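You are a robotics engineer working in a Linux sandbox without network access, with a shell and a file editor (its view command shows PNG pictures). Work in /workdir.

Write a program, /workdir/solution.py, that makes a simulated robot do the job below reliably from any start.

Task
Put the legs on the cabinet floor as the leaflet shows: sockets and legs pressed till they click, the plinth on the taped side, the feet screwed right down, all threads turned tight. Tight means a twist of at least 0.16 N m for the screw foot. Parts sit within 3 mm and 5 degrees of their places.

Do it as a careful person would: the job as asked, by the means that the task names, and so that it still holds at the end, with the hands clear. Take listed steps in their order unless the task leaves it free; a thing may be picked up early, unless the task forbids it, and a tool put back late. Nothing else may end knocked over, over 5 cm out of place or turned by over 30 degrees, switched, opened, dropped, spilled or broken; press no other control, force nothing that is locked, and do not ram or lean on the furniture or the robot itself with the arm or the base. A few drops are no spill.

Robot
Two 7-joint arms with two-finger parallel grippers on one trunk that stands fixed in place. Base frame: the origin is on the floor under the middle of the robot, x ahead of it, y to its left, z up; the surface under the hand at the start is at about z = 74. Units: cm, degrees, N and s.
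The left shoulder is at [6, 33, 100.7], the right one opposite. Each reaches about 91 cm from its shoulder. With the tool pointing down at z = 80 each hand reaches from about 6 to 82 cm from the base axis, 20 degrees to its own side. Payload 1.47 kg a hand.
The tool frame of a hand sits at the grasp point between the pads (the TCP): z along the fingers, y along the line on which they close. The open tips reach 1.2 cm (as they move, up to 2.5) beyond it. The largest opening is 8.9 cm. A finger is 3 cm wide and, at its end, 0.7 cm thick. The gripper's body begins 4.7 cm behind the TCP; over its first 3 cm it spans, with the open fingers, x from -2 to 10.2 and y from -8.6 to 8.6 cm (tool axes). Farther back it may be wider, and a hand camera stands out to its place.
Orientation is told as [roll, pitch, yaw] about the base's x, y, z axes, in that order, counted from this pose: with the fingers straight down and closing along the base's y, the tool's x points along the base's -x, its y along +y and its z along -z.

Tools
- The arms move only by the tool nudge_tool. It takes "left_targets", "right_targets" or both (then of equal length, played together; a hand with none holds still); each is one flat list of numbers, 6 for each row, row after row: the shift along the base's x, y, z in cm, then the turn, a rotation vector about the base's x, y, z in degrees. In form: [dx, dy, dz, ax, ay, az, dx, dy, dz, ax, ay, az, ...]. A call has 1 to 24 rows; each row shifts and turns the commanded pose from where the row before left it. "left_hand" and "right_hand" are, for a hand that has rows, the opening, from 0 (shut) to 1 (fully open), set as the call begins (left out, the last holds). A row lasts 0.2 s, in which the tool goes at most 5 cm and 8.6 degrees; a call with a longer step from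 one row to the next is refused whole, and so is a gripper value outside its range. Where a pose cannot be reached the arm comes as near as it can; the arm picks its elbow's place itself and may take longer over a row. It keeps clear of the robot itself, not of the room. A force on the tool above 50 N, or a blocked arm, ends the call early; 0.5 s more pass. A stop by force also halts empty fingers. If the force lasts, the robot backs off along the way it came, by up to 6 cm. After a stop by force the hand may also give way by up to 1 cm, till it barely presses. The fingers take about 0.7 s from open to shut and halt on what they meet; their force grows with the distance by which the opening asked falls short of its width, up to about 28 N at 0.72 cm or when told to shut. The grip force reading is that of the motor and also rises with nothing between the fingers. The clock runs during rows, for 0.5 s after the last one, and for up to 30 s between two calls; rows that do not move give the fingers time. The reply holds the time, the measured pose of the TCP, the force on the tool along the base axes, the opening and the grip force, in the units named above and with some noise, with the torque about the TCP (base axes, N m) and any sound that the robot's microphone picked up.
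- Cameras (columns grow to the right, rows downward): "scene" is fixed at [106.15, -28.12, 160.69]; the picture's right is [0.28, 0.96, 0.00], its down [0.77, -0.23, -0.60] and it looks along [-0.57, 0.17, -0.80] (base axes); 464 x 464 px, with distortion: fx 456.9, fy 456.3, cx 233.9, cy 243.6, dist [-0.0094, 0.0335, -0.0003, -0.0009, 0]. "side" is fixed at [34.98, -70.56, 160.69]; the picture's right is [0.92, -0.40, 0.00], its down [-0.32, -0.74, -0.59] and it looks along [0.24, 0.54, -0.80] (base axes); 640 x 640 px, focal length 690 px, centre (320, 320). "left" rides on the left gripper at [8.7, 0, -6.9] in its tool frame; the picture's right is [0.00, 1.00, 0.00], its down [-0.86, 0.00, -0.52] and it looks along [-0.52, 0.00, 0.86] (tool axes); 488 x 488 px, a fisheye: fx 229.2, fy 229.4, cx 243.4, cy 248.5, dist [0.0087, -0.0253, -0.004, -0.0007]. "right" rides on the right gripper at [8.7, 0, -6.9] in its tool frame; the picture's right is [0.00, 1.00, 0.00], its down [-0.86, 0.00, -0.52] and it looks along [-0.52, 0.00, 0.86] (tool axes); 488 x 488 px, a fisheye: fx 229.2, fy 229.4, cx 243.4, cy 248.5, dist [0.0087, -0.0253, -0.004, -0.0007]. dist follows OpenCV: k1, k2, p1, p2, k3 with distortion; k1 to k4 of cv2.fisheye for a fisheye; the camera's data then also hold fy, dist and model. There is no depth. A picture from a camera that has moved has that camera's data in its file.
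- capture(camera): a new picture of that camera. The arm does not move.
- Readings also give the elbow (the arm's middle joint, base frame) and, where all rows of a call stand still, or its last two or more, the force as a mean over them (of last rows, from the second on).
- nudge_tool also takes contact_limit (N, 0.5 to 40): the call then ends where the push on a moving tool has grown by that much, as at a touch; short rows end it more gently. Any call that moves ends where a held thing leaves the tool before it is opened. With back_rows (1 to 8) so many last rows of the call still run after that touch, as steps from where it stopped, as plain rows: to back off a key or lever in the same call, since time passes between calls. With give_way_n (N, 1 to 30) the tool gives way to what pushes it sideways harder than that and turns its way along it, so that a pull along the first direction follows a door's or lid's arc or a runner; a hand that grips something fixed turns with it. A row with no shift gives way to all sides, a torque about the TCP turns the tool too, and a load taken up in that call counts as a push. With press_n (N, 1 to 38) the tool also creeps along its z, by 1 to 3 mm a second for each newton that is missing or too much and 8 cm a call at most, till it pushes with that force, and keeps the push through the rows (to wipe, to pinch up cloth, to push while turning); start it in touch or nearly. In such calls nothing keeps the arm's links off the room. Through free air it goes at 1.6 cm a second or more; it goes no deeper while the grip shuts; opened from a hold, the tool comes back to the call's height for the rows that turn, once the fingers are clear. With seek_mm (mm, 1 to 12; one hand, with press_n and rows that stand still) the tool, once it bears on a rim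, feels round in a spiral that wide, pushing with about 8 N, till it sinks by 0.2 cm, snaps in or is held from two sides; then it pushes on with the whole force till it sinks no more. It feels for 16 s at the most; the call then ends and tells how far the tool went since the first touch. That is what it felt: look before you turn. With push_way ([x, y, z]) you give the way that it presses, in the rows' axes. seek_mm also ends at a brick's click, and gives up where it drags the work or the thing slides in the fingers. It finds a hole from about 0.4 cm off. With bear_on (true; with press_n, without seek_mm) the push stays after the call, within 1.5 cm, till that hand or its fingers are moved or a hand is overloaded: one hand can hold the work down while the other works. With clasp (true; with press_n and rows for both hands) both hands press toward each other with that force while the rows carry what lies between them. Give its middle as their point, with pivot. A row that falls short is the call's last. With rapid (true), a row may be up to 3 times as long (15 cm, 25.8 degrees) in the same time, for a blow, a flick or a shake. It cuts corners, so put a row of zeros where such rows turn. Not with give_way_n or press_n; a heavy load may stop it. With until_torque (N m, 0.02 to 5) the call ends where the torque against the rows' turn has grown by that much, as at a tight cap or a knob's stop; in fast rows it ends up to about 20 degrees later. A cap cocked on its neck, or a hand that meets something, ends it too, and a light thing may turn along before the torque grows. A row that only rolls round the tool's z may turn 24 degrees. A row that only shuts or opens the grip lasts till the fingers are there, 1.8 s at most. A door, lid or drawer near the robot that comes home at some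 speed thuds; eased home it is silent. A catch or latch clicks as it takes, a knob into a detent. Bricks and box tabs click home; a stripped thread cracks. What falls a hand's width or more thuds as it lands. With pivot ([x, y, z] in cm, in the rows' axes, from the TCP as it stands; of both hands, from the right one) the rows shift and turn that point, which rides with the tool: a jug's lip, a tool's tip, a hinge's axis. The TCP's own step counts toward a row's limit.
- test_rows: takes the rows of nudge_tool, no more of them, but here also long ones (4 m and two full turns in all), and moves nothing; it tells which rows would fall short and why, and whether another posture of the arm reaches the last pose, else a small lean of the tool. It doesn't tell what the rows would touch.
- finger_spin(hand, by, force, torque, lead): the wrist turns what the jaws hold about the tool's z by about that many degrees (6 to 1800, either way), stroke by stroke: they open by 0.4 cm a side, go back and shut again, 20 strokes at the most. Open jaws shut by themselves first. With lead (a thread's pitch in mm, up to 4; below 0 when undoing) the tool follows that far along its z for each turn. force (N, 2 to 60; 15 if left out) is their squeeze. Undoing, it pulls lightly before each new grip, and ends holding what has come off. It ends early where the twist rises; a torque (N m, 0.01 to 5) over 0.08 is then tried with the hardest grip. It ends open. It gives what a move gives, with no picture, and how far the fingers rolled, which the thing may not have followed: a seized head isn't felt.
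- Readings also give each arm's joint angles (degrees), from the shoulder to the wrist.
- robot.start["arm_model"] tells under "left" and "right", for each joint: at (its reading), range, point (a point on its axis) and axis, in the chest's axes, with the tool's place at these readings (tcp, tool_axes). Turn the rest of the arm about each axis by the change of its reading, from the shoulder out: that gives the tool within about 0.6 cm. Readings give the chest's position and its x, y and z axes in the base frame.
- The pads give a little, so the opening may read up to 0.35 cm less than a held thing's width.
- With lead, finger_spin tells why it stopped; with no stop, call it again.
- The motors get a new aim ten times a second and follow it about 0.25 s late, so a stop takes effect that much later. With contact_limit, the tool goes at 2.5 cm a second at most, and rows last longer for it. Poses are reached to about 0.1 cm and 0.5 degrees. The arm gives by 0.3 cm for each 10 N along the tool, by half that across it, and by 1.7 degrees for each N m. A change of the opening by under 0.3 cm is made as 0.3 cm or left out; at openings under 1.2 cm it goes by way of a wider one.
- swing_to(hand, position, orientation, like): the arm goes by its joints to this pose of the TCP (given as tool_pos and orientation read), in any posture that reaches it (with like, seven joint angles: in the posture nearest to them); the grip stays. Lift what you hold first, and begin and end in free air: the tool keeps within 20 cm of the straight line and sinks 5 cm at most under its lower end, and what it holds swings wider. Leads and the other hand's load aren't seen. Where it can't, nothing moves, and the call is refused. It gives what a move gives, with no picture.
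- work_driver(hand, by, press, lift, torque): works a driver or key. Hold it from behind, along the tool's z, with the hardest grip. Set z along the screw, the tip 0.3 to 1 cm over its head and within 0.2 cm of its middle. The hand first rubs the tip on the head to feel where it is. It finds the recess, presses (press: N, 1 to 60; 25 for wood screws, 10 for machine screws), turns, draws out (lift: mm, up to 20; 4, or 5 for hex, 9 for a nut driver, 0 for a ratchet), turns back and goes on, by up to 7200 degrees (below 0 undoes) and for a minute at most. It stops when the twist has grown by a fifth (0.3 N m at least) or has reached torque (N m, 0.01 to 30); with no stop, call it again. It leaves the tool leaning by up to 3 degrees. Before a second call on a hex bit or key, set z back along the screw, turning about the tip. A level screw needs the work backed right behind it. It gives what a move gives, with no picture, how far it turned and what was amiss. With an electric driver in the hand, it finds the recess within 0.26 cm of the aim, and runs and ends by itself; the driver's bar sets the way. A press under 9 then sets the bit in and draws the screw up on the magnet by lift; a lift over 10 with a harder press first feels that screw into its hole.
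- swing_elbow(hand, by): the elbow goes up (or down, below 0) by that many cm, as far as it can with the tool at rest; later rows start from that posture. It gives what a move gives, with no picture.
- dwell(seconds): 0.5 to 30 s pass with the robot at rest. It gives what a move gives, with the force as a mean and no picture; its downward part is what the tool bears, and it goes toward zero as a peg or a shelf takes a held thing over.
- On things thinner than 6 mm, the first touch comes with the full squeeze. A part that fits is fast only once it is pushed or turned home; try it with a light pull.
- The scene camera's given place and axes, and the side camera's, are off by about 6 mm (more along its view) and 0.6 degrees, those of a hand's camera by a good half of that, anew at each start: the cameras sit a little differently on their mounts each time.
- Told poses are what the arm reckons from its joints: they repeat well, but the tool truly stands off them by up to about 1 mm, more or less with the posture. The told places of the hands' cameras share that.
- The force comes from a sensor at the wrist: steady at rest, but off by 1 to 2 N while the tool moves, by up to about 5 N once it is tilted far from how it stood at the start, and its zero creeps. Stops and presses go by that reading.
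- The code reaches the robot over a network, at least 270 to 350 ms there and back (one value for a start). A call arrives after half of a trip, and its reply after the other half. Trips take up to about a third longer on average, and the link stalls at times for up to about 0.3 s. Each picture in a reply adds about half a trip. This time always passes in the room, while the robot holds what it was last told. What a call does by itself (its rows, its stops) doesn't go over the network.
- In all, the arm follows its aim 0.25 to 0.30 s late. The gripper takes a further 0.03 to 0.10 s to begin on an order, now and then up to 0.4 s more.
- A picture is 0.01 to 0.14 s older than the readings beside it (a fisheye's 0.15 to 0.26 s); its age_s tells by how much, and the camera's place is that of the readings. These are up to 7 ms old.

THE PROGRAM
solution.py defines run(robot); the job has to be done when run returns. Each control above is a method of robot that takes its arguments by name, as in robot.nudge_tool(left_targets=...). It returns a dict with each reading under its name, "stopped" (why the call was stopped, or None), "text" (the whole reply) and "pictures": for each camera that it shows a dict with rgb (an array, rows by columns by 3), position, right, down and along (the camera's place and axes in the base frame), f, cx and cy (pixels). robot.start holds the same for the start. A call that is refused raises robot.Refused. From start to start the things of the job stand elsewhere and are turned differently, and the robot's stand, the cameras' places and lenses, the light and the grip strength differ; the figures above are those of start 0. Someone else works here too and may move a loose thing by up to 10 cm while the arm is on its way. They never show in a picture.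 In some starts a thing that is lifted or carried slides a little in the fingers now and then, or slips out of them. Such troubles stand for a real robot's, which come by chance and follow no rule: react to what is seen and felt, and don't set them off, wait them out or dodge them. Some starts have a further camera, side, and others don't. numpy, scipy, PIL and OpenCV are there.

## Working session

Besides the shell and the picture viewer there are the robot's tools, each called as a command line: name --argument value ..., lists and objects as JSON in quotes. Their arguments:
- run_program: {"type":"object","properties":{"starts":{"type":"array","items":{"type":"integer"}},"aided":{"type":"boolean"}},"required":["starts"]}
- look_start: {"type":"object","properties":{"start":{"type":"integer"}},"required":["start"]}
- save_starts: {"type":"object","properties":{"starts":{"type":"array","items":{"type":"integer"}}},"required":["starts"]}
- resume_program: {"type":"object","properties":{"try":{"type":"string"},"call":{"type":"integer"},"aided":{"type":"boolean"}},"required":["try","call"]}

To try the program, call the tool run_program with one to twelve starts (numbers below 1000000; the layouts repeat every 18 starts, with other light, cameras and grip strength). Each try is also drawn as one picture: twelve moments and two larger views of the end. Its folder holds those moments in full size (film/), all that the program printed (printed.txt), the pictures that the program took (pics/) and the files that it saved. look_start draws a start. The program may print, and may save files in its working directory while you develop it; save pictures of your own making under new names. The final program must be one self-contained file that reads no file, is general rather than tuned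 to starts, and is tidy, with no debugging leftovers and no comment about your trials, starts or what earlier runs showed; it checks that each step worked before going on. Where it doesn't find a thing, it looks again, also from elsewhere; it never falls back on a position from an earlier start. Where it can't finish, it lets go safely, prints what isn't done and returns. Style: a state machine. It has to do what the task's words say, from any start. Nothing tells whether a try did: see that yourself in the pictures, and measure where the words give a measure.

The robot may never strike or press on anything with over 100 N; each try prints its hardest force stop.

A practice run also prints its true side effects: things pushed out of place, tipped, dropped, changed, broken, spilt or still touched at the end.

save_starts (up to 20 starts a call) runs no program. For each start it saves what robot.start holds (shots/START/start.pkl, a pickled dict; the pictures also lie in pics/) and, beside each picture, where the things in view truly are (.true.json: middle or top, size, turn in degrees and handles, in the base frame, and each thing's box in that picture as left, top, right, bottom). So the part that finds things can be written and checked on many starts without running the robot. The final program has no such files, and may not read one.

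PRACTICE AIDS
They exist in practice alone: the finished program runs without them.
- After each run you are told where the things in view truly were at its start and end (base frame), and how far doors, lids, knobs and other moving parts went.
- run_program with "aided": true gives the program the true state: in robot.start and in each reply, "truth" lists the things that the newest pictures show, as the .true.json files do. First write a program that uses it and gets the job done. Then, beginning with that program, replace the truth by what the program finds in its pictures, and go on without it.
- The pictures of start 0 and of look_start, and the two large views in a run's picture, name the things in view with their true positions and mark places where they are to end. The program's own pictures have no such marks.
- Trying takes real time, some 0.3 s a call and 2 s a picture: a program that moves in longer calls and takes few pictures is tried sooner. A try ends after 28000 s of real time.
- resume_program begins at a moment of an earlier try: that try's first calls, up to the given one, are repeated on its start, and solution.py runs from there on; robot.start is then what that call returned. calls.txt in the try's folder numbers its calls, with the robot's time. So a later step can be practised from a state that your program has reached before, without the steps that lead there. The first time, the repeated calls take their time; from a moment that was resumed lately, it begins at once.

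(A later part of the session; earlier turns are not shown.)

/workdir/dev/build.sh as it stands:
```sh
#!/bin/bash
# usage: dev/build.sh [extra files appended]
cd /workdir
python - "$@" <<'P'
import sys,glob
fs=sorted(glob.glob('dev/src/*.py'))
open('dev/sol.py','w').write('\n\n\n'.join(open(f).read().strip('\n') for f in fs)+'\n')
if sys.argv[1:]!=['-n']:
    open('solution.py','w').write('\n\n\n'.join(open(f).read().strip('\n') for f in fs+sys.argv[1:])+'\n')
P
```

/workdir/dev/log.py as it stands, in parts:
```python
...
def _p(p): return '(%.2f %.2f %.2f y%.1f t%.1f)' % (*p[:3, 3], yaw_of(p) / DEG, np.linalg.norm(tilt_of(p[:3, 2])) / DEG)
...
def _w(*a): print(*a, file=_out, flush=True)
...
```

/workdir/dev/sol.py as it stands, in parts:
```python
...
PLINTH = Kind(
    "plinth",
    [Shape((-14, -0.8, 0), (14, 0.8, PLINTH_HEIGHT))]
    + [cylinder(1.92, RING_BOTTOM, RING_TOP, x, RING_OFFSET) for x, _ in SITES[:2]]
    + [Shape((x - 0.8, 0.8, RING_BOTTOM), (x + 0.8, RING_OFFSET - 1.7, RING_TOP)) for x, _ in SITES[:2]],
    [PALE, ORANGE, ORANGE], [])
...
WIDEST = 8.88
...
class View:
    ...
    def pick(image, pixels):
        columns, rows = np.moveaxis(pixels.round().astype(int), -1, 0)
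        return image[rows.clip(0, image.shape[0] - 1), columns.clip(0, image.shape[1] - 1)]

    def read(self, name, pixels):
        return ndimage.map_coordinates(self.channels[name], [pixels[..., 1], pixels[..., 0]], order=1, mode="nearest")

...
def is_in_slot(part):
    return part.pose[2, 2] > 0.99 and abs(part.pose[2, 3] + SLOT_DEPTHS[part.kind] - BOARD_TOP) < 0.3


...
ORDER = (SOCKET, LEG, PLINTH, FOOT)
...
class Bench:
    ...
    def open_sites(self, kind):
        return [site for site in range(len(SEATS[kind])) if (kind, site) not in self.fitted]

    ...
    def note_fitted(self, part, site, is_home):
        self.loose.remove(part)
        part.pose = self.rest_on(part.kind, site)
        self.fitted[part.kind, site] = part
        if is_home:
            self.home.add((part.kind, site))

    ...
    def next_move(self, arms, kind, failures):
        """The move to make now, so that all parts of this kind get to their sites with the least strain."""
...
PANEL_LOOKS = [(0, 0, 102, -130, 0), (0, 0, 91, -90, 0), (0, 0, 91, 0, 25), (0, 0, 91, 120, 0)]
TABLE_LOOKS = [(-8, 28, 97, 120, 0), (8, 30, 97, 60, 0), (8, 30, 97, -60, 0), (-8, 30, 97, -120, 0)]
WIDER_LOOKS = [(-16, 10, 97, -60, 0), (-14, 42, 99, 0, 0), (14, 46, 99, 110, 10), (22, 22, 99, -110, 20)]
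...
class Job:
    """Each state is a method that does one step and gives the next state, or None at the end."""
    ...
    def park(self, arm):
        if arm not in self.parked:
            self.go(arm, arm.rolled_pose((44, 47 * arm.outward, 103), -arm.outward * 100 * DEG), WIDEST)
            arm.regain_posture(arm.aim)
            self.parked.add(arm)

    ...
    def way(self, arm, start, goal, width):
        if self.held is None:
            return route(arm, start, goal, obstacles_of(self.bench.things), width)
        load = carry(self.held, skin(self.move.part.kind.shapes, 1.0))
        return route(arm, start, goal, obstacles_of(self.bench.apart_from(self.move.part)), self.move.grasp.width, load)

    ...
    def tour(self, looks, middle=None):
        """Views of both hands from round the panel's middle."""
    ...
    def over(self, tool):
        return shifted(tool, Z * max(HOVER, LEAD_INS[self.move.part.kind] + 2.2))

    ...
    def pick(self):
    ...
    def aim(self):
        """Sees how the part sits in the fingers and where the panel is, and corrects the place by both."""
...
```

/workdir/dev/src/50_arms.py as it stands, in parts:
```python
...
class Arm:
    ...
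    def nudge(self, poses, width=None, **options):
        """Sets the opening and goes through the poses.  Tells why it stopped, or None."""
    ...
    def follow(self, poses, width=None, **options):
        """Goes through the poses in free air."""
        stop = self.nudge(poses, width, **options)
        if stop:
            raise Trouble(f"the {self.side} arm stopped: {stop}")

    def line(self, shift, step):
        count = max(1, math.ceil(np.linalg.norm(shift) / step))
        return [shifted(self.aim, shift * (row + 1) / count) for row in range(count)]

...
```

run_program --starts '[7,12,14,15,17,4,10,11,13,16,20,24]' --aided true

```text
start 7: the program ran to its end; ended at 1457 s after 623 calls; force stops 0; side effects: none; picture: runs/015_start7/film.png
truly, at the start (base frame, cm): cabinet floor panel middle [58.6, -11.9, 74.9], turned -89.0 degrees; plinth board middle [56.5, -45.0, 79.8], turned -5.0 degrees; leg socket middle [45.4, 19.3, 77.2], turned -90.0 degrees; cabinet leg middle [45.4, 8.5, 79.3], turned -90.0 degrees; screw foot middle [46.3, -34.2, 76.3], turned -95.0 degrees; leg socket middle [52.8, 19.3, 77.2], turned -90.0 degrees; cabinet leg middle [52.8, 8.5, 79.3], turned -90.0 degrees; screw foot middle [53.7, -34.9, 76.3], turned -95.0 degrees; leg socket middle [60.2, 19.3, 77.2], turned -90.0 degrees; cabinet leg middle [60.2, 8.5, 79.3], turned -90.0 degrees; screw foot middle [61.1, -35.6, 76.3], turned -95.0 degrees; leg socket middle [67.6, 19.3, 77.2], turned -90.0 degrees; cabinet leg middle [76.2, 8.8, 75.4], turned 81.0 degrees; screw foot middle [68.5, -36.3, 76.3], turned -95.0 degrees; leg board middle [56.5, 14.5, 75.2], turned -90.0 degrees; foot board middle [56.8, -41.4, 76.1], turned -95.0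 degrees
truly, at the end (base frame, cm): cabinet floor panel middle [57.3, -11.5, 74.9], turned -91.0 degrees; plinth board middle [48.1, -11.2, 79.2], turned -91.0 degrees; leg socket middle [49.5, -20.7, 76.7], turned -91.0 degrees; cabinet leg middle [65.5, -21.1, 80.1], turned -133.0 degrees; screw foot middle [65.5, -21.1, 83.9], turned -57.0 degrees; leg socket middle [65.5, -21.1, 76.7], turned -91.0 degrees; cabinet leg middle [66.0, -2.2, 80.1], turned -101.0 degrees; screw foot middle [50.0, -1.8, 83.9], turned -57.0 degrees; leg socket middle [50.0, -1.8, 76.7], turned -91.0 degrees; cabinet leg middle [50.0, -1.8, 80.1], turned -111.0 degrees; screw foot middle [66.0, -2.2, 83.9], turned -67.0 degrees; leg socket middle [66.0, -2.2, 76.6], turned -91.0 degrees; cabinet leg middle [49.5, -20.7, 80.1], turned 3.0 degrees; screw foot middle [49.5, -20.7, 83.9], turned -77.0 degrees; foot board middle [56.8, -41.4, 76.1], turned -95.0 degrees; leg board middle [56.5, 14.5, 75.2], turned -90.0 degrees
The job is done.

start 12: the program ran to its end; ended at 1435 s after 632 calls; force stops 0; side effects: none; picture: runs/015_start12/film.png
truly, at the start (base frame, cm): cabinet floor panel middle [59.6, -13.3, 74.9], turned -92.0 degrees; plinth board middle [55.5, -45.9, 79.8], turned -3.0 degrees; leg socket middle [45.4, 19.3, 77.2], turned -90.0 degrees; cabinet leg middle [45.4, 8.5, 79.3], turned -90.0 degrees; screw foot middle [44.9, -35.6, 76.3], turned -93.0 degrees; leg socket middle [52.8, 19.3, 77.2], turned -90.0 degrees; cabinet leg middle [52.8, 8.5, 79.3], turned -90.0 degrees; screw foot middle [52.3, -36.0, 76.3], turned -93.0 degrees; leg socket middle [60.2, 19.3, 77.2], turned -90.0 degrees; cabinet leg middle [60.2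, 8.5, 79.3], turned -90.0 degrees; screw foot middle [59.7, -36.3, 76.3], turned -93.0 degrees; leg socket middle [67.6, 19.3, 77.2], turned -90.0 degrees; cabinet leg middle [75.4, 12.7, 75.4], turned 126.0 degrees; screw foot middle [67.1, -36.7, 76.3], turned -93.0 degrees; leg board middle [56.5, 14.5, 75.2], turned -90.0 degrees; foot board middle [55.7, -42.3, 76.1], turned -93.0 degrees
truly, at the end (base frame, cm): cabinet floor panel middle [58.4, -13.5, 74.9], turned -96.0 degrees; plinth board middle [49.4, -12.5, 79.2], turned -96.0 degrees; leg socket middle [50.0, -22.1, 76.7], turned -96.0 degrees; cabinet leg middle [65.9, -23.7, 80.1], turned -136.0 degrees; screw foot middle [51.9, -3.2, 83.9], turned -29.0 degrees; leg socket middle [65.9, -23.7, 76.6], turned -96.0 degrees; cabinet leg middle [67.8, -4.9, 80.1], turned -105.0 degrees; screw foot middle [49.9, -22.1, 83.9], turned -93.0 degrees; leg socket middle [51.9, -3.3, 76.7], turned -96.0 degrees; cabinet leg middle [51.9, -3.3, 80.1], turned -106.0 degrees; screw foot middle [65.9, -23.7, 83.9], turned -89.0 degrees; leg socket middle [67.8, -4.9, 76.6], turned -96.0 degrees; cabinet leg middle [49.9, -22.1, 80.1], turned -15.0 degrees; screw foot middle [67.8, -4.9, 83.9], turned -68.0 degrees; foot board middle [55.7, -42.3, 76.1], turned -93.0 degrees; leg board middle [56.5, 14.5, 75.2], turned -90.0 degrees
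The job is done.

start 14: the program ran to its end; ended at 1538 s after 662 calls; force stops 0; side effects: none; picture: runs/015_start14/film.png
truly, at the start (base frame, cm): cabinet floor panel middle [68.6, -3.9, 74.9], turned -91.0 degrees; plinth board middle [67.0, -36.7, 79.8], turned 9.0 degrees; leg socket middle [55.4, 29.3, 77.2], turned -90.0 degrees; cabinet leg middle [55.4, 18.5, 79.3], turned -90.0 degrees; screw foot middle [54.6, -28.7, 76.3], turned -81.0 degrees; leg socket middle [62.8, 29.3, 77.2], turned -90.0 degrees; cabinet leg middle [62.8, 18.5, 79.3], turned -90.0 degrees; screw foot middle [61.9, -27.6, 76.3], turned -81.0 degrees; leg socket middle [70.2, 29.3, 77.2], turned -90.0 degrees; cabinet leg middle [70.2, 18.5, 79.3], turned -90.0 degrees; screw foot middle [69.2, -26.5, 76.3], turned -81.0 degrees; leg socket middle [77.6, 29.3, 77.2], turned -90.0 degrees; cabinet leg middle [89.1, 19.0, 75.4], turned 76.0 degrees; screw foot middle [76.5, -25.4, 76.3], turned -81.0 degrees; leg board middle [66.5, 24.5, 75.2], turned -90.0 degrees; foot board middle [66.5, -33.2, 76.1], turned -81.0 degrees
truly, at the end (base frame, cm): cabinet floor panel middle [67.4, -4.1, 74.9], turned -95.0 degrees; plinth board middle [58.3, -3.2, 79.2], turned -95.0 degrees; leg socket middle [75.0, -14.3, 76.7], turned -95.0 degrees; cabinet leg middle [75.0, -14.3, 80.1], turned -126.0 degrees; screw foot middle [76.7, 4.6, 83.9], turned -57.0 degrees; leg socket middle [60.7, 6.0, 76.7], turned -95.0 degrees; cabinet leg middle [60.7, 6.0, 80.1], turned -104.0 degrees; screw foot middle [60.7, 6.0, 83.9], turned -56.0 degrees; leg socket middle [59.1, -12.9, 76.7], turned -95.0 degrees; cabinet leg middle [59.1, -12.9, 80.1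], turned -125.0 degrees; screw foot middle [59.1, -12.9, 83.9], turned -71.0 degrees; leg socket middle [76.7, 4.6, 76.7], turned -95.0 degrees; cabinet leg middle [76.7, 4.6, 80.1], turned -126.0 degrees; screw foot middle [75.0, -14.3, 83.9], turned -76.0 degrees; foot board middle [66.5, -33.1, 76.1], turned -81.0 degrees; leg board middle [66.5, 24.5, 75.2], turned -90.0 degrees
90 Setback: the socket missed its place
The job is done.

start 15: the program ran to its end; ended at 1447 s after 627 calls; force stops 0; side effects: none; picture: runs/015_start15/film.png
truly, at the start (base frame, cm): cabinet floor panel middle [49.2, -18.3, 74.9], turned -101.0 degrees; plinth board middle [51.5, -51.1, 79.8], turned 0.0 degrees; leg socket middle [42.4, 16.0, 77.2], turned -90.0 degrees; cabinet leg middle [42.5, 5.2, 79.3], turned -90.0 degrees; screw foot middle [40.4, -41.3, 76.3], turned -90.0 degrees; leg socket middle [49.8, 16.1, 77.2], turned -90.0 degrees; cabinet leg middle [49.9, 5.3, 79.3], turned -90.0 degrees; screw foot middle [47.8, -41.3, 76.3], turned -90.0 degrees; leg socket middle [57.2, 16.1, 77.2], turned -90.0 degrees; cabinet leg middle [57.3, 5.3, 79.3], turned -90.0 degrees; screw foot middle [55.2, -41.3, 76.3], turned -90.0 degrees; leg socket middle [64.6, 16.2, 77.2], turned -90.0 degrees; cabinet leg middle [71.8, 15.6, 75.4], turned 30.0 degrees; screw foot middle [62.6, -41.3, 76.3], turned -90.0 degrees; leg board middle [53.6, 11.3, 75.2], turned -90.0 degrees; foot board middle [51.5, -47.5, 76.1], turned -90.0 degrees
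truly, at the end (base frame, cm): cabinet floor panel middle [49.3, -18.1, 74.9], turned -101.0 degrees; plinth board middle [40.3, -16.4, 79.2], turned -102.0 degrees; leg socket middle [59.5, -10.4, 76.7], turned -101.0 degrees; cabinet leg middle [43.8, -7.3, 80.1], turned -102.0 degrees; screw foot middle [59.5, -10.5, 83.9], turned -60.0 degrees; leg socket middle [55.7, -29.0, 76.6], turned -101.0 degrees; cabinet leg middle [59.5, -10.4, 80.1], turned -110.0 degrees; screw foot middle [40.0, -26.0, 83.9], turned -72.0 degrees; leg socket middle [40.0, -25.9, 76.7], turned -101.0 degrees; cabinet leg middle [55.7, -29.0, 80.1], turned -121.0 degrees; screw foot middle [55.7, -29.0, 83.9], turned -71.0 degrees; leg socket middle [43.8, -7.3, 76.7], turned -101.0 degrees; cabinet leg middle [40.0, -26.0, 80.1], turned -7.0 degrees; screw foot middle [43.8, -7.3, 83.9], turned -41.0 degrees; foot board middle [51.5, -47.5, 76.1], turned -90.0 degrees
The job is done.

start 17: the program ran to its end; ended at 1450 s after 641 calls; force stops 0; side effects: none; picture: runs/015_start17/film.png
truly, at the start (base frame, cm): cabinet floor panel middle [56.6, -13.5, 74.9], turned -8.0 degrees; plinth board middle [56.5, -46.1, 79.8], turned 0.0 degrees; leg socket middle [45.4, 19.3, 77.2], turned -90.0 degrees; cabinet leg middle [45.4, 8.5, 79.3], turned -90.0 degrees; screw foot middle [39.4, -36.4, 75.6], turned 23.0 degrees; leg socket middle [52.8, 19.3, 77.2], turned -90.0 degrees; cabinet leg middle [52.8, 8.5, 79.3], turned -90.0 degrees; screw foot middle [52.8, -36.3, 76.3], turned -90.0 degrees; leg socket middle [60.2, 19.3, 77.2], turned -90.0 degrees; cabinet leg middle [60.2, 8.5, 79.3], turned -90.0 degrees; screw foot middle [60.2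, -36.3, 76.3], turned -90.0 degrees; leg socket middle [67.6, 19.3, 77.2], turned -90.0 degrees; cabinet leg middle [74.0, 10.3, 75.4], turned 1.0 degrees; screw foot middle [67.6, -36.3, 76.3], turned -90.0 degrees; leg board middle [56.5, 14.5, 75.2], turned -90.0 degrees; foot board middle [56.5, -42.5, 76.1], turned -90.0 degrees
truly, at the end (base frame, cm): cabinet floor panel middle [56.4, -13.0, 74.9], turned -9.0 degrees; plinth board middle [54.9, -22.1, 79.2], turned -9.0 degrees; leg socket middle [64.7, -21.9, 76.7], turned 171.0 degrees; cabinet leg middle [64.7, -21.9, 80.1], turned -130.0 degrees; screw foot middle [67.2, -6.1, 83.9], turned 154.0 degrees; leg socket middle [67.2, -6.1, 76.6], turned -9.0 degrees; cabinet leg middle [67.2, -6.1, 80.1], turned -109.0 degrees; screw foot middle [48.4, -3.1, 83.9], turned -59.0 degrees; leg socket middle [48.4, -3.1, 76.7], turned 171.0 degrees; cabinet leg middle [48.4, -3.1, 80.1], turned -110.0 degrees; screw foot middle [64.7, -21.9, 83.9], turned -99.0 degrees; leg socket middle [45.9, -18.9, 76.6], turned 171.0 degrees; cabinet leg middle [45.9, -18.9, 80.1], turned -9.0 degrees; screw foot middle [45.9, -18.9, 83.9], turned -29.0 degrees; foot board middle [56.5, -42.5, 76.1], turned -90.0 degrees; leg board middle [56.5, 14.5, 75.2], turned -90.0 degrees
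The job is done.

start 4: the program ran to its end; ended at 1583 s after 679 calls; force stops 1, the hardest at 50 N; side effects: none; picture: runs/015_start4/film.png
truly, at the start (base frame, cm): cabinet floor panel middle [70.1, -13.0, 74.9], turned -88.0 degrees; plinth board middle [66.6, -45.0, 79.8], turned -3.0 degrees; leg socket middle [55.4, 19.3, 77.2], turned -90.0 degrees; cabinet leg middle [55.4, 8.5, 79.3], turned -90.0 degrees; screw foot middle [56.0, -34.8, 76.3], turned -93.0 degrees; leg socket middle [62.8, 19.3, 77.2], turned -90.0 degrees; cabinet leg middle [62.8, 8.5, 79.3], turned -90.0 degrees; screw foot middle [63.4, -35.1, 76.3], turned -93.0 degrees; leg socket middle [70.2, 19.3, 77.2], turned -90.0 degrees; cabinet leg middle [70.2, 8.5, 79.3], turned -90.0 degrees; screw foot middle [70.8, -35.5, 76.3], turned -93.0 degrees; leg socket middle [77.6, 19.3, 77.2], turned -90.0 degrees; cabinet leg middle [87.8, 9.4, 75.4], turned 63.0 degrees; screw foot middle [78.2, -35.8, 76.3], turned -93.0 degrees; foot board middle [66.8, -41.5, 76.1], turned -93.0 degrees; leg board middle [66.5, 14.5, 75.2], turned -90.0 degrees
truly, at the end (base frame, cm): cabinet floor panel middle [69.8, -13.9, 74.9], turned -89.0 degrees; plinth board middle [60.7, -14.1, 79.2], turned -89.0 degrees; leg socket middle [62.5, -23.5, 76.7], turned -89.0 degrees; cabinet leg middle [62.5, -23.5, 80.1], turned -119.0 degrees; screw foot middle [62.5, -23.5, 83.9], turned -111.0 degrees; leg socket middle [78.5, -23.2, 76.7], turned -89.0 degrees; cabinet leg middle [78.5, -23.2, 80.1], turned -118.0 degrees; screw foot middle [62.1, -4.6, 83.9], turned -31.0 degrees; leg socket middle [62.1, -4.6, 76.7], turned -89.0 degrees; cabinet leg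 middle [62.1, -4.6, 80.1], turned -109.0 degrees; screw foot middle [78.5, -23.2, 83.9], turned -81.0 degrees; leg socket middle [78.1, -4.2, 76.6], turned -89.0 degrees; cabinet leg middle [78.1, -4.2, 80.1], turned -124.0 degrees; screw foot middle [78.1, -4.2, 83.9], turned -72.0 degrees; foot board middle [66.8, -41.5, 76.1], turned -93.0 degrees
The job is done.

start 10: the program ran to its end; ended at 1492 s after 636 calls; force stops 0; side effects: none; picture: runs/015_start10/film.png
truly, at the start (base frame, cm): cabinet floor panel middle [58.6, -18.2, 74.9], turned -96.0 degrees; plinth board middle [61.1, -50.3, 79.8], turned -1.0 degrees; leg socket middle [50.4, 14.3, 77.2], turned -90.0 degrees; cabinet leg middle [50.4, 3.5, 79.3], turned -90.0 degrees; screw foot middle [50.1, -40.4, 76.3], turned -91.0 degrees; leg socket middle [57.8, 14.3, 77.2], turned -90.0 degrees; cabinet leg middle [57.8, 3.5, 79.3], turned -90.0 degrees; screw foot middle [57.5, -40.5, 76.3], turned -91.0 degrees; leg socket middle [65.2, 14.3, 77.2], turned -90.0 degrees; cabinet leg middle [65.2, 3.5, 79.3], turned -90.0 degrees; screw foot middle [64.9, -40.6, 76.3], turned -91.0 degrees; leg socket middle [72.6, 14.3, 77.2], turned -90.0 degrees; cabinet leg middle [79.3, 11.7, 75.4], turned -4.0 degrees; screw foot middle [72.3, -40.6, 76.3], turned -91.0 degrees
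truly, at the end (base frame, cm): cabinet floor panel middle [58.0, -19.0, 74.9], turned -98.0 degrees; plinth board middle [49.0, -17.6, 79.2], turned -98.0 degrees; leg socket middle [49.2, -27.2, 76.6], turned -98.0 degrees; cabinet leg middle [67.8, -10.9, 80.1], turned -108.0 degrees; screw foot middle [67.8, -10.9, 83.9], turned -59.0 degrees; leg socket middle [65.1, -29.6, 76.7], turned -98.0 degrees; cabinet leg middle [65.1, -29.6, 80.1], turned -128.0 degrees; screw foot middle [65.1, -29.6, 83.9], turned -79.0 degrees; leg socket middle [52.0, -8.5, 76.7], turned -98.0 degrees; cabinet leg middle [52.0, -8.5, 80.1], turned -98.0 degrees; screw foot middle [49.2, -27.2, 83.9], turned -49.0 degrees; leg socket middle [67.8, -10.9, 76.6], turned -98.0 degrees; cabinet leg middle [49.2, -27.2, 80.1], turned -11.0 degrees; screw foot middle [52.0, -8.5, 83.9], turned -63.0 degrees; foot board middle [61.2, -46.7, 76.1], turned -91.0 degrees
The job is done.

start 11: the program ran to its end; ended at 1413 s after 616 calls; force stops 1, the hardest at 50 N; side effects: none; picture: runs/015_start11/film.png
truly, at the start (base frame, cm): cabinet floor panel middle [59.7, -8.3, 74.9], turned -93.0 degrees; plinth board middle [54.6, -39.8, 79.8], turned 2.0 degrees; leg socket middle [47.2, 25.1, 77.2], turned -91.0 degrees; cabinet leg middle [47.0, 14.3, 79.3], turned -91.0 degrees; screw foot middle [43.2, -30.4, 76.3], turned -88.0 degrees; leg socket middle [54.6, 25.0, 77.2], turned -91.0 degrees; cabinet leg middle [54.4, 14.2, 79.3], turned -91.0 degrees; screw foot middle [50.6, -30.1, 76.3], turned -88.0 degrees; leg socket middle [62.0, 24.8, 77.2], turned -91.0 degrees; cabinet leg middle [61.8, 14.0, 79.3], turned -91.0 degrees; screw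 foot middle [58.0, -29.9, 76.3], turned -88.0 degrees; leg socket middle [69.4, 24.6, 77.2], turned -91.0 degrees; cabinet leg middle [69.2, 13.8, 79.3], turned -91.0 degrees; screw foot middle [74.1, -39.7, 75.6], turned 7.0 degrees; leg board middle [58.2, 20.1, 75.2], turned -91.0 degrees
truly, at the end (base frame, cm): cabinet floor panel middle [58.5, -8.3, 74.9], turned -94.0 degrees; plinth board middle [49.3, -7.6, 79.2], turned -94.0 degrees; leg socket middle [66.4, -18.2, 76.7], turned -94.0 degrees; cabinet leg middle [66.4, -18.2, 80.1], turned -115.0 degrees; screw foot middle [51.6, 1.7, 83.9], turned -72.0 degrees; leg socket middle [50.4, -17.3, 76.7], turned -94.0 degrees; cabinet leg middle [51.6, 1.7, 80.1], turned -105.0 degrees; screw foot middle [50.4, -17.3, 83.9], turned -72.0 degrees; leg socket middle [51.6, 1.7, 76.6], turned -94.0 degrees; cabinet leg middle [67.6, 0.6, 80.1], turned -95.0 degrees; screw foot middle [66.4, -18.2, 83.9], turned -72.0 degrees; leg socket middle [67.6, 0.6, 76.6], turned -94.0 degrees; cabinet leg middle [50.4, -17.3, 80.1], turned -125.0 degrees; screw foot middle [67.6, 0.6, 83.9], turned 44.0 degrees; foot board middle [54.5, -36.2, 76.1], turned -88.0 degrees; leg board middle [58.2, 20.1, 75.2], turned -91.0 degrees
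The job is done.

start 13: the program ran to its end; ended at 1448 s after 627 calls; force stops 0; side effects: none; picture: runs/015_start13/film.png
truly, at the start (base frame, cm): cabinet floor panel middle [55.8, -2.2, 74.9], turned -1.0 degrees; plinth board middle [57.8, -34.8, 79.8], turned -3.0 degrees; leg socket middle [45.9, 29.4, 77.2], turned -90.0 degrees; cabinet leg middle [46.0, 18.6, 79.3], turned -90.0 degrees; screw foot middle [47.2, -24.4, 76.3], turned -93.0 degrees; leg socket middle [53.3, 29.5, 77.2], turned -90.0 degrees; cabinet leg middle [53.4, 18.7, 79.3], turned -90.0 degrees; screw foot middle [54.6, -24.8, 76.3], turned -93.0 degrees; leg socket middle [60.7, 29.5, 77.2], turned -90.0 degrees; cabinet leg middle [60.8, 18.7, 79.3], turned -90.0 degrees; screw foot middle [62.0, -25.2, 76.3], turned -93.0 degrees; leg socket middle [68.1, 29.5, 77.2], turned -90.0 degrees; cabinet leg middle [74.9, 17.4, 75.4], turned -14.0 degrees; screw foot middle [69.4, -25.6, 76.3], turned -93.0 degrees; foot board middle [58.0, -31.2, 76.1], turned -93.0 degrees; leg board middle [57.1, 24.7, 75.2], turned -90.0 degrees
truly, at the end (base frame, cm): cabinet floor panel middle [53.8, -1.1, 74.9], turned -4.0 degrees; plinth board middle [53.2, -10.2, 79.2], turned -4.0 degrees; leg socket middle [43.9, -8.0, 76.6], turned 176.0 degrees; cabinet leg middle [62.8, -9.3, 80.1], turned -103.0 degrees; screw foot middle [62.8, -9.3, 83.9], turned -76.0 degrees; leg socket middle [45.0, 8.0, 76.7], turned 176.0 degrees; cabinet leg middle [63.9, 6.7, 80.1], turned -94.0 degrees; screw foot middle [45.0, 8.0, 83.9], turned -57.0 degrees; leg socket middle [63.9, 6.7, 76.7], turned 176.0 degrees; cabinet leg middle [43.9, -8.0, 80.1], turned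 -124.0 degrees; screw foot middle [63.9, 6.7, 83.9], turned -67.0 degrees; leg socket middle [62.8, -9.3, 76.6], turned 176.0 degrees; cabinet leg middle [45.0, 8.0, 80.1], turned 33.0 degrees; screw foot middle [43.9, -8.0, 83.9], turned -87.0 degrees; foot board middle [58.0, -31.2, 76.1], turned -93.0 degrees; leg board middle [57.1, 24.7, 75.2], turned -90.0 degrees
The job is done.

start 16: the program ran to its end; ended at 1396 s after 625 calls; force stops 0; side effects: none; picture: runs/015_start16/film.png
truly, at the start (base frame, cm): cabinet floor panel middle [60.0, -18.6, 74.9], turned -88.0 degrees; plinth board middle [62.2, -52.4, 79.8], turned 6.0 degrees; leg socket middle [50.4, 14.3, 77.2], turned -90.0 degrees; cabinet leg middle [50.4, 3.5, 79.3], turned -90.0 degrees; screw foot middle [50.2, -43.8, 76.3], turned -84.0 degrees; leg socket middle [57.8, 14.3, 77.2], turned -90.0 degrees; cabinet leg middle [57.8, 3.5, 79.3], turned -90.0 degrees; screw foot middle [57.6, -43.1, 76.3], turned -84.0 degrees; leg socket middle [65.2, 14.3, 77.2], turned -90.0 degrees; cabinet leg middle [65.2, 3.5, 79.3], turned -90.0 degrees; screw foot middle [64.9, -42.4, 76.3], turned -84.0 degrees; leg socket middle [72.6, 14.3, 77.2], turned -90.0 degrees; cabinet leg middle [80.1, 5.7, 75.4], turned -5.0 degrees; screw foot middle [72.3, -41.6, 76.3], turned -84.0 degrees; leg board middle [61.5, 9.5, 75.2], turned -90.0 degrees
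truly, at the end (base frame, cm): cabinet floor panel middle [58.9, -19.5, 74.9], turned -92.0 degrees; plinth board middle [49.8, -19.2, 79.2], turned -92.0 degrees; leg socket middle [51.0, -28.7, 76.7], turned -92.0 degrees; cabinet leg middle [67.0, -29.2, 80.1], turned -116.0 degrees; screw foot middle [67.7, -10.3, 83.9], turned -57.0 degrees; leg socket middle [67.0, -29.2, 76.6], turned -92.0 degrees; cabinet leg middle [67.7, -10.3, 80.1], turned -111.0 degrees; screw foot middle [51.7, -9.8, 83.9], turned -47.0 degrees; leg socket middle [51.7, -9.8, 76.7], turned -92.0 degrees; cabinet leg middle [51.7, -9.8, 80.1], turned -102.0 degrees; screw foot middle [51.0, -28.7, 83.9], turned -67.0 degrees; leg socket middle [67.7, -10.3, 76.6], turned -92.0 degrees; cabinet leg middle [51.0, -28.7, 80.1], turned 59.0 degrees; screw foot middle [67.0, -29.2, 83.9], turned -66.0 degrees; foot board middle [61.9, -48.9, 76.1], turned -84.0 degrees
The job is done.

start 20: the program ran to its end; ended at 1430 s after 625 calls; force stops 1, the hardest at 50 N; side effects: none; picture: runs/015_start20/film.png
truly, at the start (base frame, cm): cabinet floor panel middle [62.5, -19.0, 74.9], turned -90.0 degrees; plinth board middle [62.6, -51.5, 79.8], turned 11.0 degrees; leg socket middle [50.4, 14.3, 77.2], turned -90.0 degrees; cabinet leg middle [50.4, 3.5, 79.3], turned -90.0 degrees; screw foot middle [49.9, -43.9, 76.3], turned -79.0 degrees; leg socket middle [57.8, 14.3, 77.2], turned -90.0 degrees; cabinet leg middle [57.8, 3.5, 79.3], turned -90.0 degrees; screw foot middle [57.2, -42.6, 76.3], turned -79.0 degrees; leg socket middle [65.2, 14.3, 77.2], turned -90.0 degrees; cabinet leg middle [65.2, 3.5, 79.3], turned -90.0 degrees; screw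 foot middle [64.4, -41.2, 76.3], turned -79.0 degrees; leg socket middle [72.6, 14.3, 77.2], turned -90.0 degrees; cabinet leg middle [80.7, -1.2, 75.4], turned -15.0 degrees; screw foot middle [71.7, -39.9, 76.3], turned -79.0 degrees; leg board middle [61.5, 9.5, 75.2], turned -90.0 degrees; foot board middle [61.9, -48.0, 76.1], turned -79.0 degrees
truly, at the end (base frame, cm): cabinet floor panel middle [61.6, -18.6, 74.9], turned -88.0 degrees; plinth board middle [52.5, -19.0, 79.2], turned -88.0 degrees; leg socket middle [54.4, -28.4, 76.7], turned -88.0 degrees; cabinet leg middle [69.7, -8.8, 80.1], turned -108.0 degrees; screw foot middle [54.4, -28.4, 83.9], turned -68.0 degrees; leg socket middle [70.4, -27.8, 76.7], turned -88.0 degrees; cabinet leg middle [70.4, -27.8, 80.1], turned -127.0 degrees; screw foot middle [70.4, -27.8, 83.9], turned -68.0 degrees; leg socket middle [69.7, -8.8, 76.7], turned -88.0 degrees; cabinet leg middle [53.7, -9.4, 80.1], turned -98.0 degrees; screw foot middle [69.7, -8.8, 83.9], turned -47.0 degrees; leg socket middle [53.7, -9.4, 76.7], turned -88.0 degrees; cabinet leg middle [54.4, -28.4, 80.1], turned -117.0 degrees; screw foot middle [53.7, -9.4, 83.9], turned -48.0 degrees; foot board middle [61.9, -48.0, 76.1], turned -79.0 degrees
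The job is done.

start 24: the program ran to its end; ended at 1456 s after 641 calls; force stops 0; side effects: none; picture: runs/015_start24/film.png
truly, at the start (base frame, cm): cabinet floor panel middle [55.8, -13.1, 74.9], turned -90.0 degrees; plinth board middle [57.4, -45.2, 79.8], turned 5.0 degrees; leg socket middle [45.4, 19.3, 77.2], turned -90.0 degrees; cabinet leg middle [45.4, 8.5, 79.3], turned -90.0 degrees; screw foot middle [45.4, -36.5, 76.3], turned -85.0 degrees; leg socket middle [52.8, 19.3, 77.2], turned -90.0 degrees; cabinet leg middle [52.8, 8.5, 79.3], turned -90.0 degrees; screw foot middle [52.8, -35.9, 76.3], turned -85.0 degrees; leg socket middle [60.2, 19.3, 77.2], turned -90.0 degrees; cabinet leg middle [60.2, 8.5, 79.3], turned -90.0 degrees; screw foot middle [60.2, -35.2, 76.3], turned -85.0 degrees; leg socket middle [67.6, 19.3, 77.2], turned -90.0 degrees; cabinet leg middle [74.6, 12.2, 75.4], turned -6.0 degrees; screw foot middle [67.5, -34.5, 76.3], turned -85.0 degrees; leg board middle [56.5, 14.5, 75.2], turned -90.0 degrees; foot board middle [57.1, -41.7, 76.1], turned -85.0 degrees
truly, at the end (base frame, cm): cabinet floor panel middle [54.8, -13.3, 74.9], turned -93.0 degrees; plinth board middle [45.7, -12.8, 79.2], turned -93.0 degrees; leg socket middle [46.8, -22.3, 76.7], turned -93.0 degrees; cabinet leg middle [62.8, -23.2, 80.1], turned -123.0 degrees; screw foot middle [46.8, -22.3, 83.9], turned -58.0 degrees; leg socket middle [62.8, -23.2, 76.6], turned -93.0 degrees; cabinet leg middle [63.8, -4.2, 80.1], turned -102.0 degrees; screw foot middle [47.8, -3.4, 83.9], turned -47.0 degrees; leg socket middle [63.8, -4.2, 76.7], turned -93.0 degrees; cabinet leg middle [47.8, -3.4, 80.1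], turned -114.0 degrees; screw foot middle [62.8, -23.2, 83.9], turned -77.0 degrees; leg socket middle [47.8, -3.4, 76.6], turned -93.0 degrees; cabinet leg middle [46.8, -22.3, 80.1], turned 46.0 degrees; screw foot middle [63.8, -4.2, 83.9], turned -58.0 degrees; foot board middle [57.1, -41.7, 76.1], turned -85.0 degrees; leg board middle [56.5, 14.5, 75.2], turned -90.0 degrees
The job is done.
```

```bash
cd /workdir; mkdir -p dev/keep; cp -r dev/src dev/keep/src_015
cat > dev/a6.py <<'E'
"""a6.py RUNNO : per start: clicks heard, final twists of the feet, plinth tries, elbow swings, slides"""
import sys,glob,re
for f in sorted(glob.glob(f'/workdir/runs/{sys.argv[1]}_start*/trace.txt'),key=lambda f:int(f.split('start')[1].split('/')[0])):
    T=open(f).read().split('\n'); tw=[]; last=None; pl=0; kind=None; st=None
    for l in T:
        if l.startswith('  move'): kind=l.split()[1]
        if l.startswith('=='):
            st=l.split()[1]
            if st=='leave_foot': tw.append(last)
        m=re.search(r' T \[(.*?)\]',l)
        if m: last=float(m[1].split(',')[2])
        pl+=st=='insert' and kind=='plinth' and 'contact=3' in l
    s='\n'.join(T)
    print(f.split('/')[3],'snaps',s.count('snap'),'twists',tw,'plinth tries',pl,'elbow',s.count('by=15'),'press',s.count('== press'),'setbacks',s.count('SETBACK'),'heard',set(re.findall(r'heard: (\w+)',s))-{'snap'})
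E
python dev/a6.py 015
```

```text
015_start4 snaps 8 twists [0.66, 0.74, 0.67, 0.67] plinth tries 1 elbow 4 press 0 setbacks 0 heard set()
015_start7 snaps 8 twists [0.41, 0.37, 0.72, 0.57] plinth tries 1 elbow 7 press 0 setbacks 0 heard set()
015_start10 snaps 8 twists [0.67, 0.49, 0.65, 0.73] plinth tries 1 elbow 6 press 0 setbacks 0 heard set()
015_start11 snaps 8 twists [0.62, 0.6, 0.8, 0.42] plinth tries 6 elbow 4 press 0 setbacks 0 heard set()
015_start12 snaps 8 twists [0.65, 0.71, 0.74, 0.6] plinth tries 2 elbow 5 press 0 setbacks 0 heard set()
015_start13 snaps 8 twists [0.82, 0.55, 0.81, 0.47] plinth tries 1 elbow 8 press 0 setbacks 0 heard set()
015_start14 snaps 8 twists [0.53, 0.69, 0.77, 0.59] plinth tries 1 elbow 3 press 0 setbacks 1 heard set()
015_start15 snaps 8 twists [0.69, 0.54, 0.8, 0.7] plinth tries 1 elbow 10 press 0 setbacks 0 heard set()
015_start16 snaps 8 twists [0.4, 0.42, 0.44, 0.38] plinth tries 7 elbow 4 press 0 setbacks 0 heard set()
015_start17 snaps 8 twists [0.51, 0.62, 0.87, 0.85] plinth tries 1 elbow 11 press 0 setbacks 0 heard set()
015_start20 snaps 8 twists [0.49, 0.53, 0.73, 0.68] plinth tries 1 elbow 4 press 0 setbacks 0 heard set()
015_start24 snaps 8 twists [0.76, 0.78, 0.64, 0.46] plinth tries 1 elbow 8 press 0 setbacks 0 heard set()
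```

View /workdir/runs/015_start17/film.png

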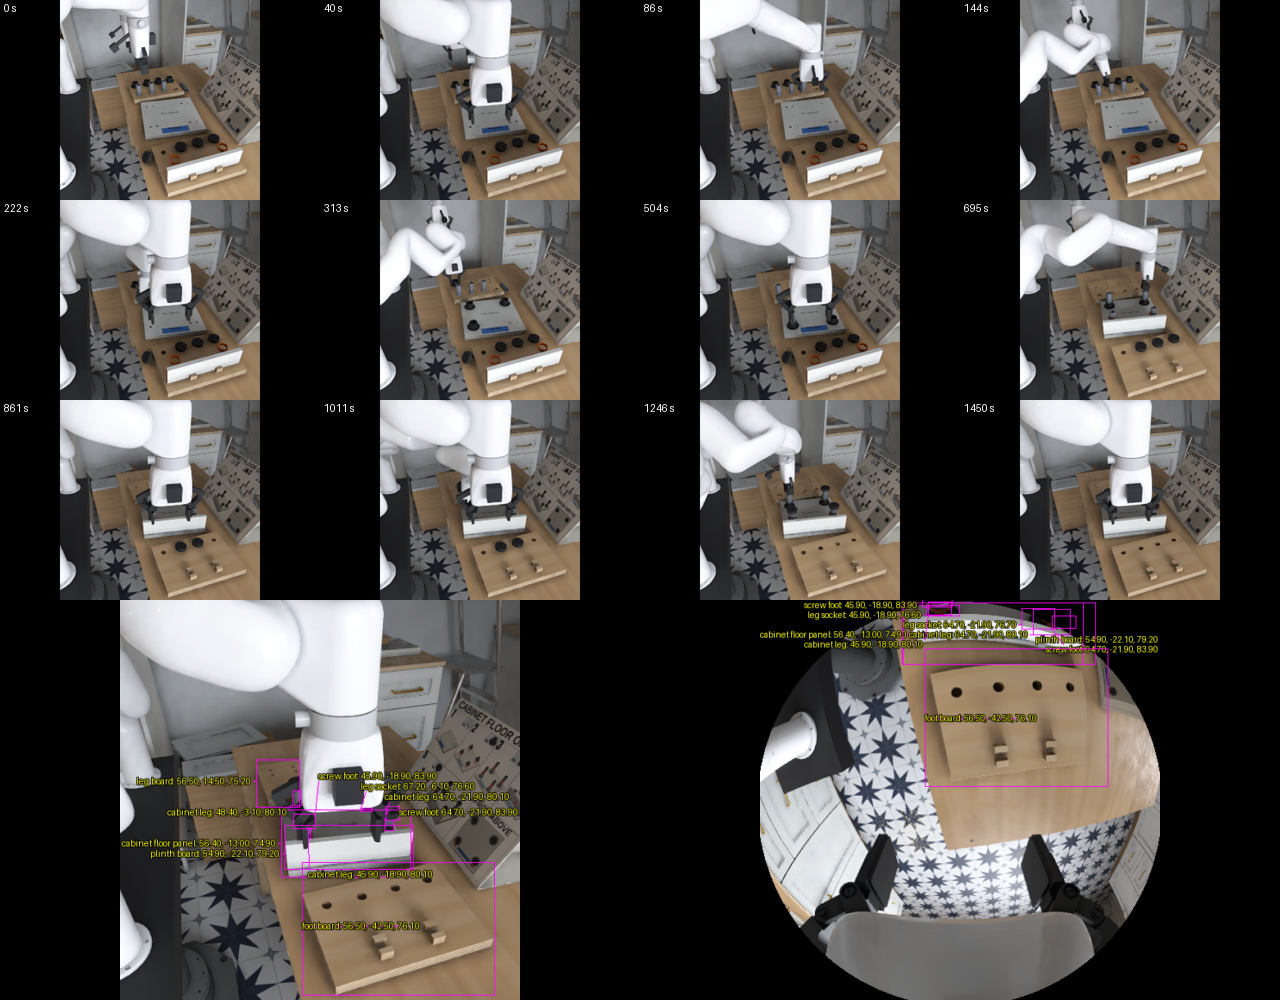

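```bash
cd /workdir; cat > dev/a7.py <<'E'
"""a7.py RUNNO.. : slip-outs and how the parts lay afterwards"""
import sys,glob,re
for no in sys.argv[1:]:
  for f in sorted(glob.glob(f'/workdir/runs/{no}_start*/trace.txt')):
    T=[l for i,l in zip(range(4000),open(f))]; kind=st=None
    for i,l in enumerate(T):
        if l.startswith('  move'): kind=l.split()[1]; mv=l.strip()[:75]
        if l.startswith('=='): st=l.split()[1]
        if re.match(r'     \d',l) and 'left the tool' in l:
            j=next((j for j in range(i,len(T)) if T[j].startswith('  stock')),None); odd=[]
            while j and j+1<len(T) and T[j+1].startswith('     ') and not re.match(r'     \d',T[j+1]):
                j+=1
                if T[j].split()[0]==kind: odd.append(T[j].strip()[len(kind):])
            print(f.split('/')[3],st,mv,'| at',re.search(r'\[.*?\]',l)[0],'|',*[o for o in odd if not re.search(r'(76.40|75.40|74.70|75.8\d|76.2\d|75.79|76.19|82.3\d) y\S+ t0.0',o) or kind=='plinth'])
E
python dev/a7.py 011 012 013 015 | cut -c1-260; n=$(grep -n "== leave_foot" runs/015_start17/trace.txt | sed -n 3p | cut -d: -f1); sed -n "$((n-24)),$((n))p" runs/015_start17/trace.txt | grep -o " T \[.*\] w" | awk '{printf "%s ", $4}'; echo;  n=$(grep -n "== leave_foot" runs/015_start16/trace.txt | sed -n 3p | cut -d: -f1); sed -n "$((n-24)),$((n))p" runs/015_start16/trace.txt | grep -o " T \[.*\] w" | awk '{printf "%s ", $4}'
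```

```text
011_start14 carry move socket left cost 0.8 site 1 (70.20 29.32 76.40 y90.1 t0.0) [70.01 29.3 | at [62.76, -7.6, 89.29] |  (77.47 6.00 77.00 y110.7 t24.0)  (65.34 -1.06 77.00 y64.0 t24.0)
011_start14 pick move socket right cost 1.5 site 1 (65.34 -1.06 77.00 y64.0 t24.0) [66.28 -1 | at [66.33, -1.48, 85.36] |  (77.53 6.04 77.00 y113.5 t24.0)  (64.72 -3.65 77.00 y57.6 t24.0)
011_start9 carry move leg left cost 0.8 site 3 (70.91 13.21 75.40 y0.0 t0.0) [70.72 13.28 82 | at [59.93, -12.51, 88.49] |  (85.83 21.23 75.43 y-88.0 t90.0)  (63.13 -7.86 77.23 y-75.7 t90.0)
013_start14 carry move socket right cost 7.3 site 3 (55.40 29.33 76.40 y90.1 t0.0) [54.55 29. | at [72.77, -6.82, 89.42] |  (71.63 0.02 77.00 y53.4 t24.0)
013_start2 carry move plinth right cost 0.2 site 0 (63.08 -54.34 76.38 y10.5 t0.0) [63.08 -5 | at [51.44, -40.53, 88.96] |  (55.65 -46.50 76.76 y-11.3 t0.0)
013_start8 carry move leg right cost 11.1 site 0 (76.94 15.90 75.43 y-165.4 t90.0) [70.22 14 | at [69.13, 13.22, 92.65] |  (70.65 14.54 75.43 y28.5 t90.0)
013_start8 carry move leg left cost 3.0 site None (70.65 14.54 75.43 y28.5 t90.0) [73.98 16. | at [74.03, 16.6, 81.98] |  (70.69 13.86 75.43 y22.3 t90.0)
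0.04] 0.03] 0.06] 0.07] 0.03] 0.04] 0.06] 0.06] 0.03] 0.03] -0.16] 0.2] 0.22] 0.24] 0.27] 0.27] 0.28] 0.3] 0.32] 0.31] 0.31] 0.36] 0.87] 
0.02] 0.01] -0.01] 0.0] 0.03] 0.02] -0.01] 0.0] 0.02] 0.03] 0.0] -0.01] -0.22] 0.17] 0.21] 0.22] 0.23] 0.26] 0.27] 0.27] 0.26] 0.27] 0.44] 
```

```bash
cd /workdir; cat > dev/e_drop.py <<'E'
import random
def run(robot):
    job = Job(robot); bench = job.bench; state = job.find_panel
    rng = random.Random(str(robot.start['left_joint angles']))
    while state != job.choose: state = state()
    bench.loose = [p for p in bench.loose if p.kind is PLINTH or is_in_slot(p)]
    for kind in ORDER:
        for _ in range(4):
            if not bench.open_sites(kind) or not any(p.kind is kind for p in bench.loose): break
            move = job.move = bench.next_move(job.arms, kind, [])
            if not move: break
            try:
                if job.pick() == job.carry:
                    arm = move.arm; poses = job.way(arm, arm.aim, job.over(move.place), None); cut = rng.randrange(0, len(poses))
                    arm.follow([arm.aim] + poses[:cut]); at = arm.pose @ job.held
                    arm.nudge(poses[cut:cut + 2] + poses[cut:cut + 2][-1:] * 4, move.grasp.opening)
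                    _w('DROP', kind.name, _p(at))
            except (Trouble, robot.Refused) as e: _w('SKIP', e)
            job.held = job.grip = None
            for arm in job.arms:
                arm.aim = arm.pose
                if arm not in job.parked: arm.nudge(arm.line(Z * max(0.5, 90 - arm.aim[2, 3]), 3), WIDEST)
            if move.end.site is None: bench.loose.remove(move.part)
            else: bench.note_fitted(move.part, move.end.site, True)
    bench.fitted, bench.home = {}, set(); job.move = None
    job.state = 'survey'; job.tour(PANEL_LOOKS[1:] + TABLE_LOOKS + WIDER_LOOKS)
    for arm in job.arms: job.park(arm)
    pickle.dump(_VIEWS, open('views.pkl', 'wb'))
E
dev/build.sh dev/log.py dev/e_drop.py
```

```text
(no output)
```

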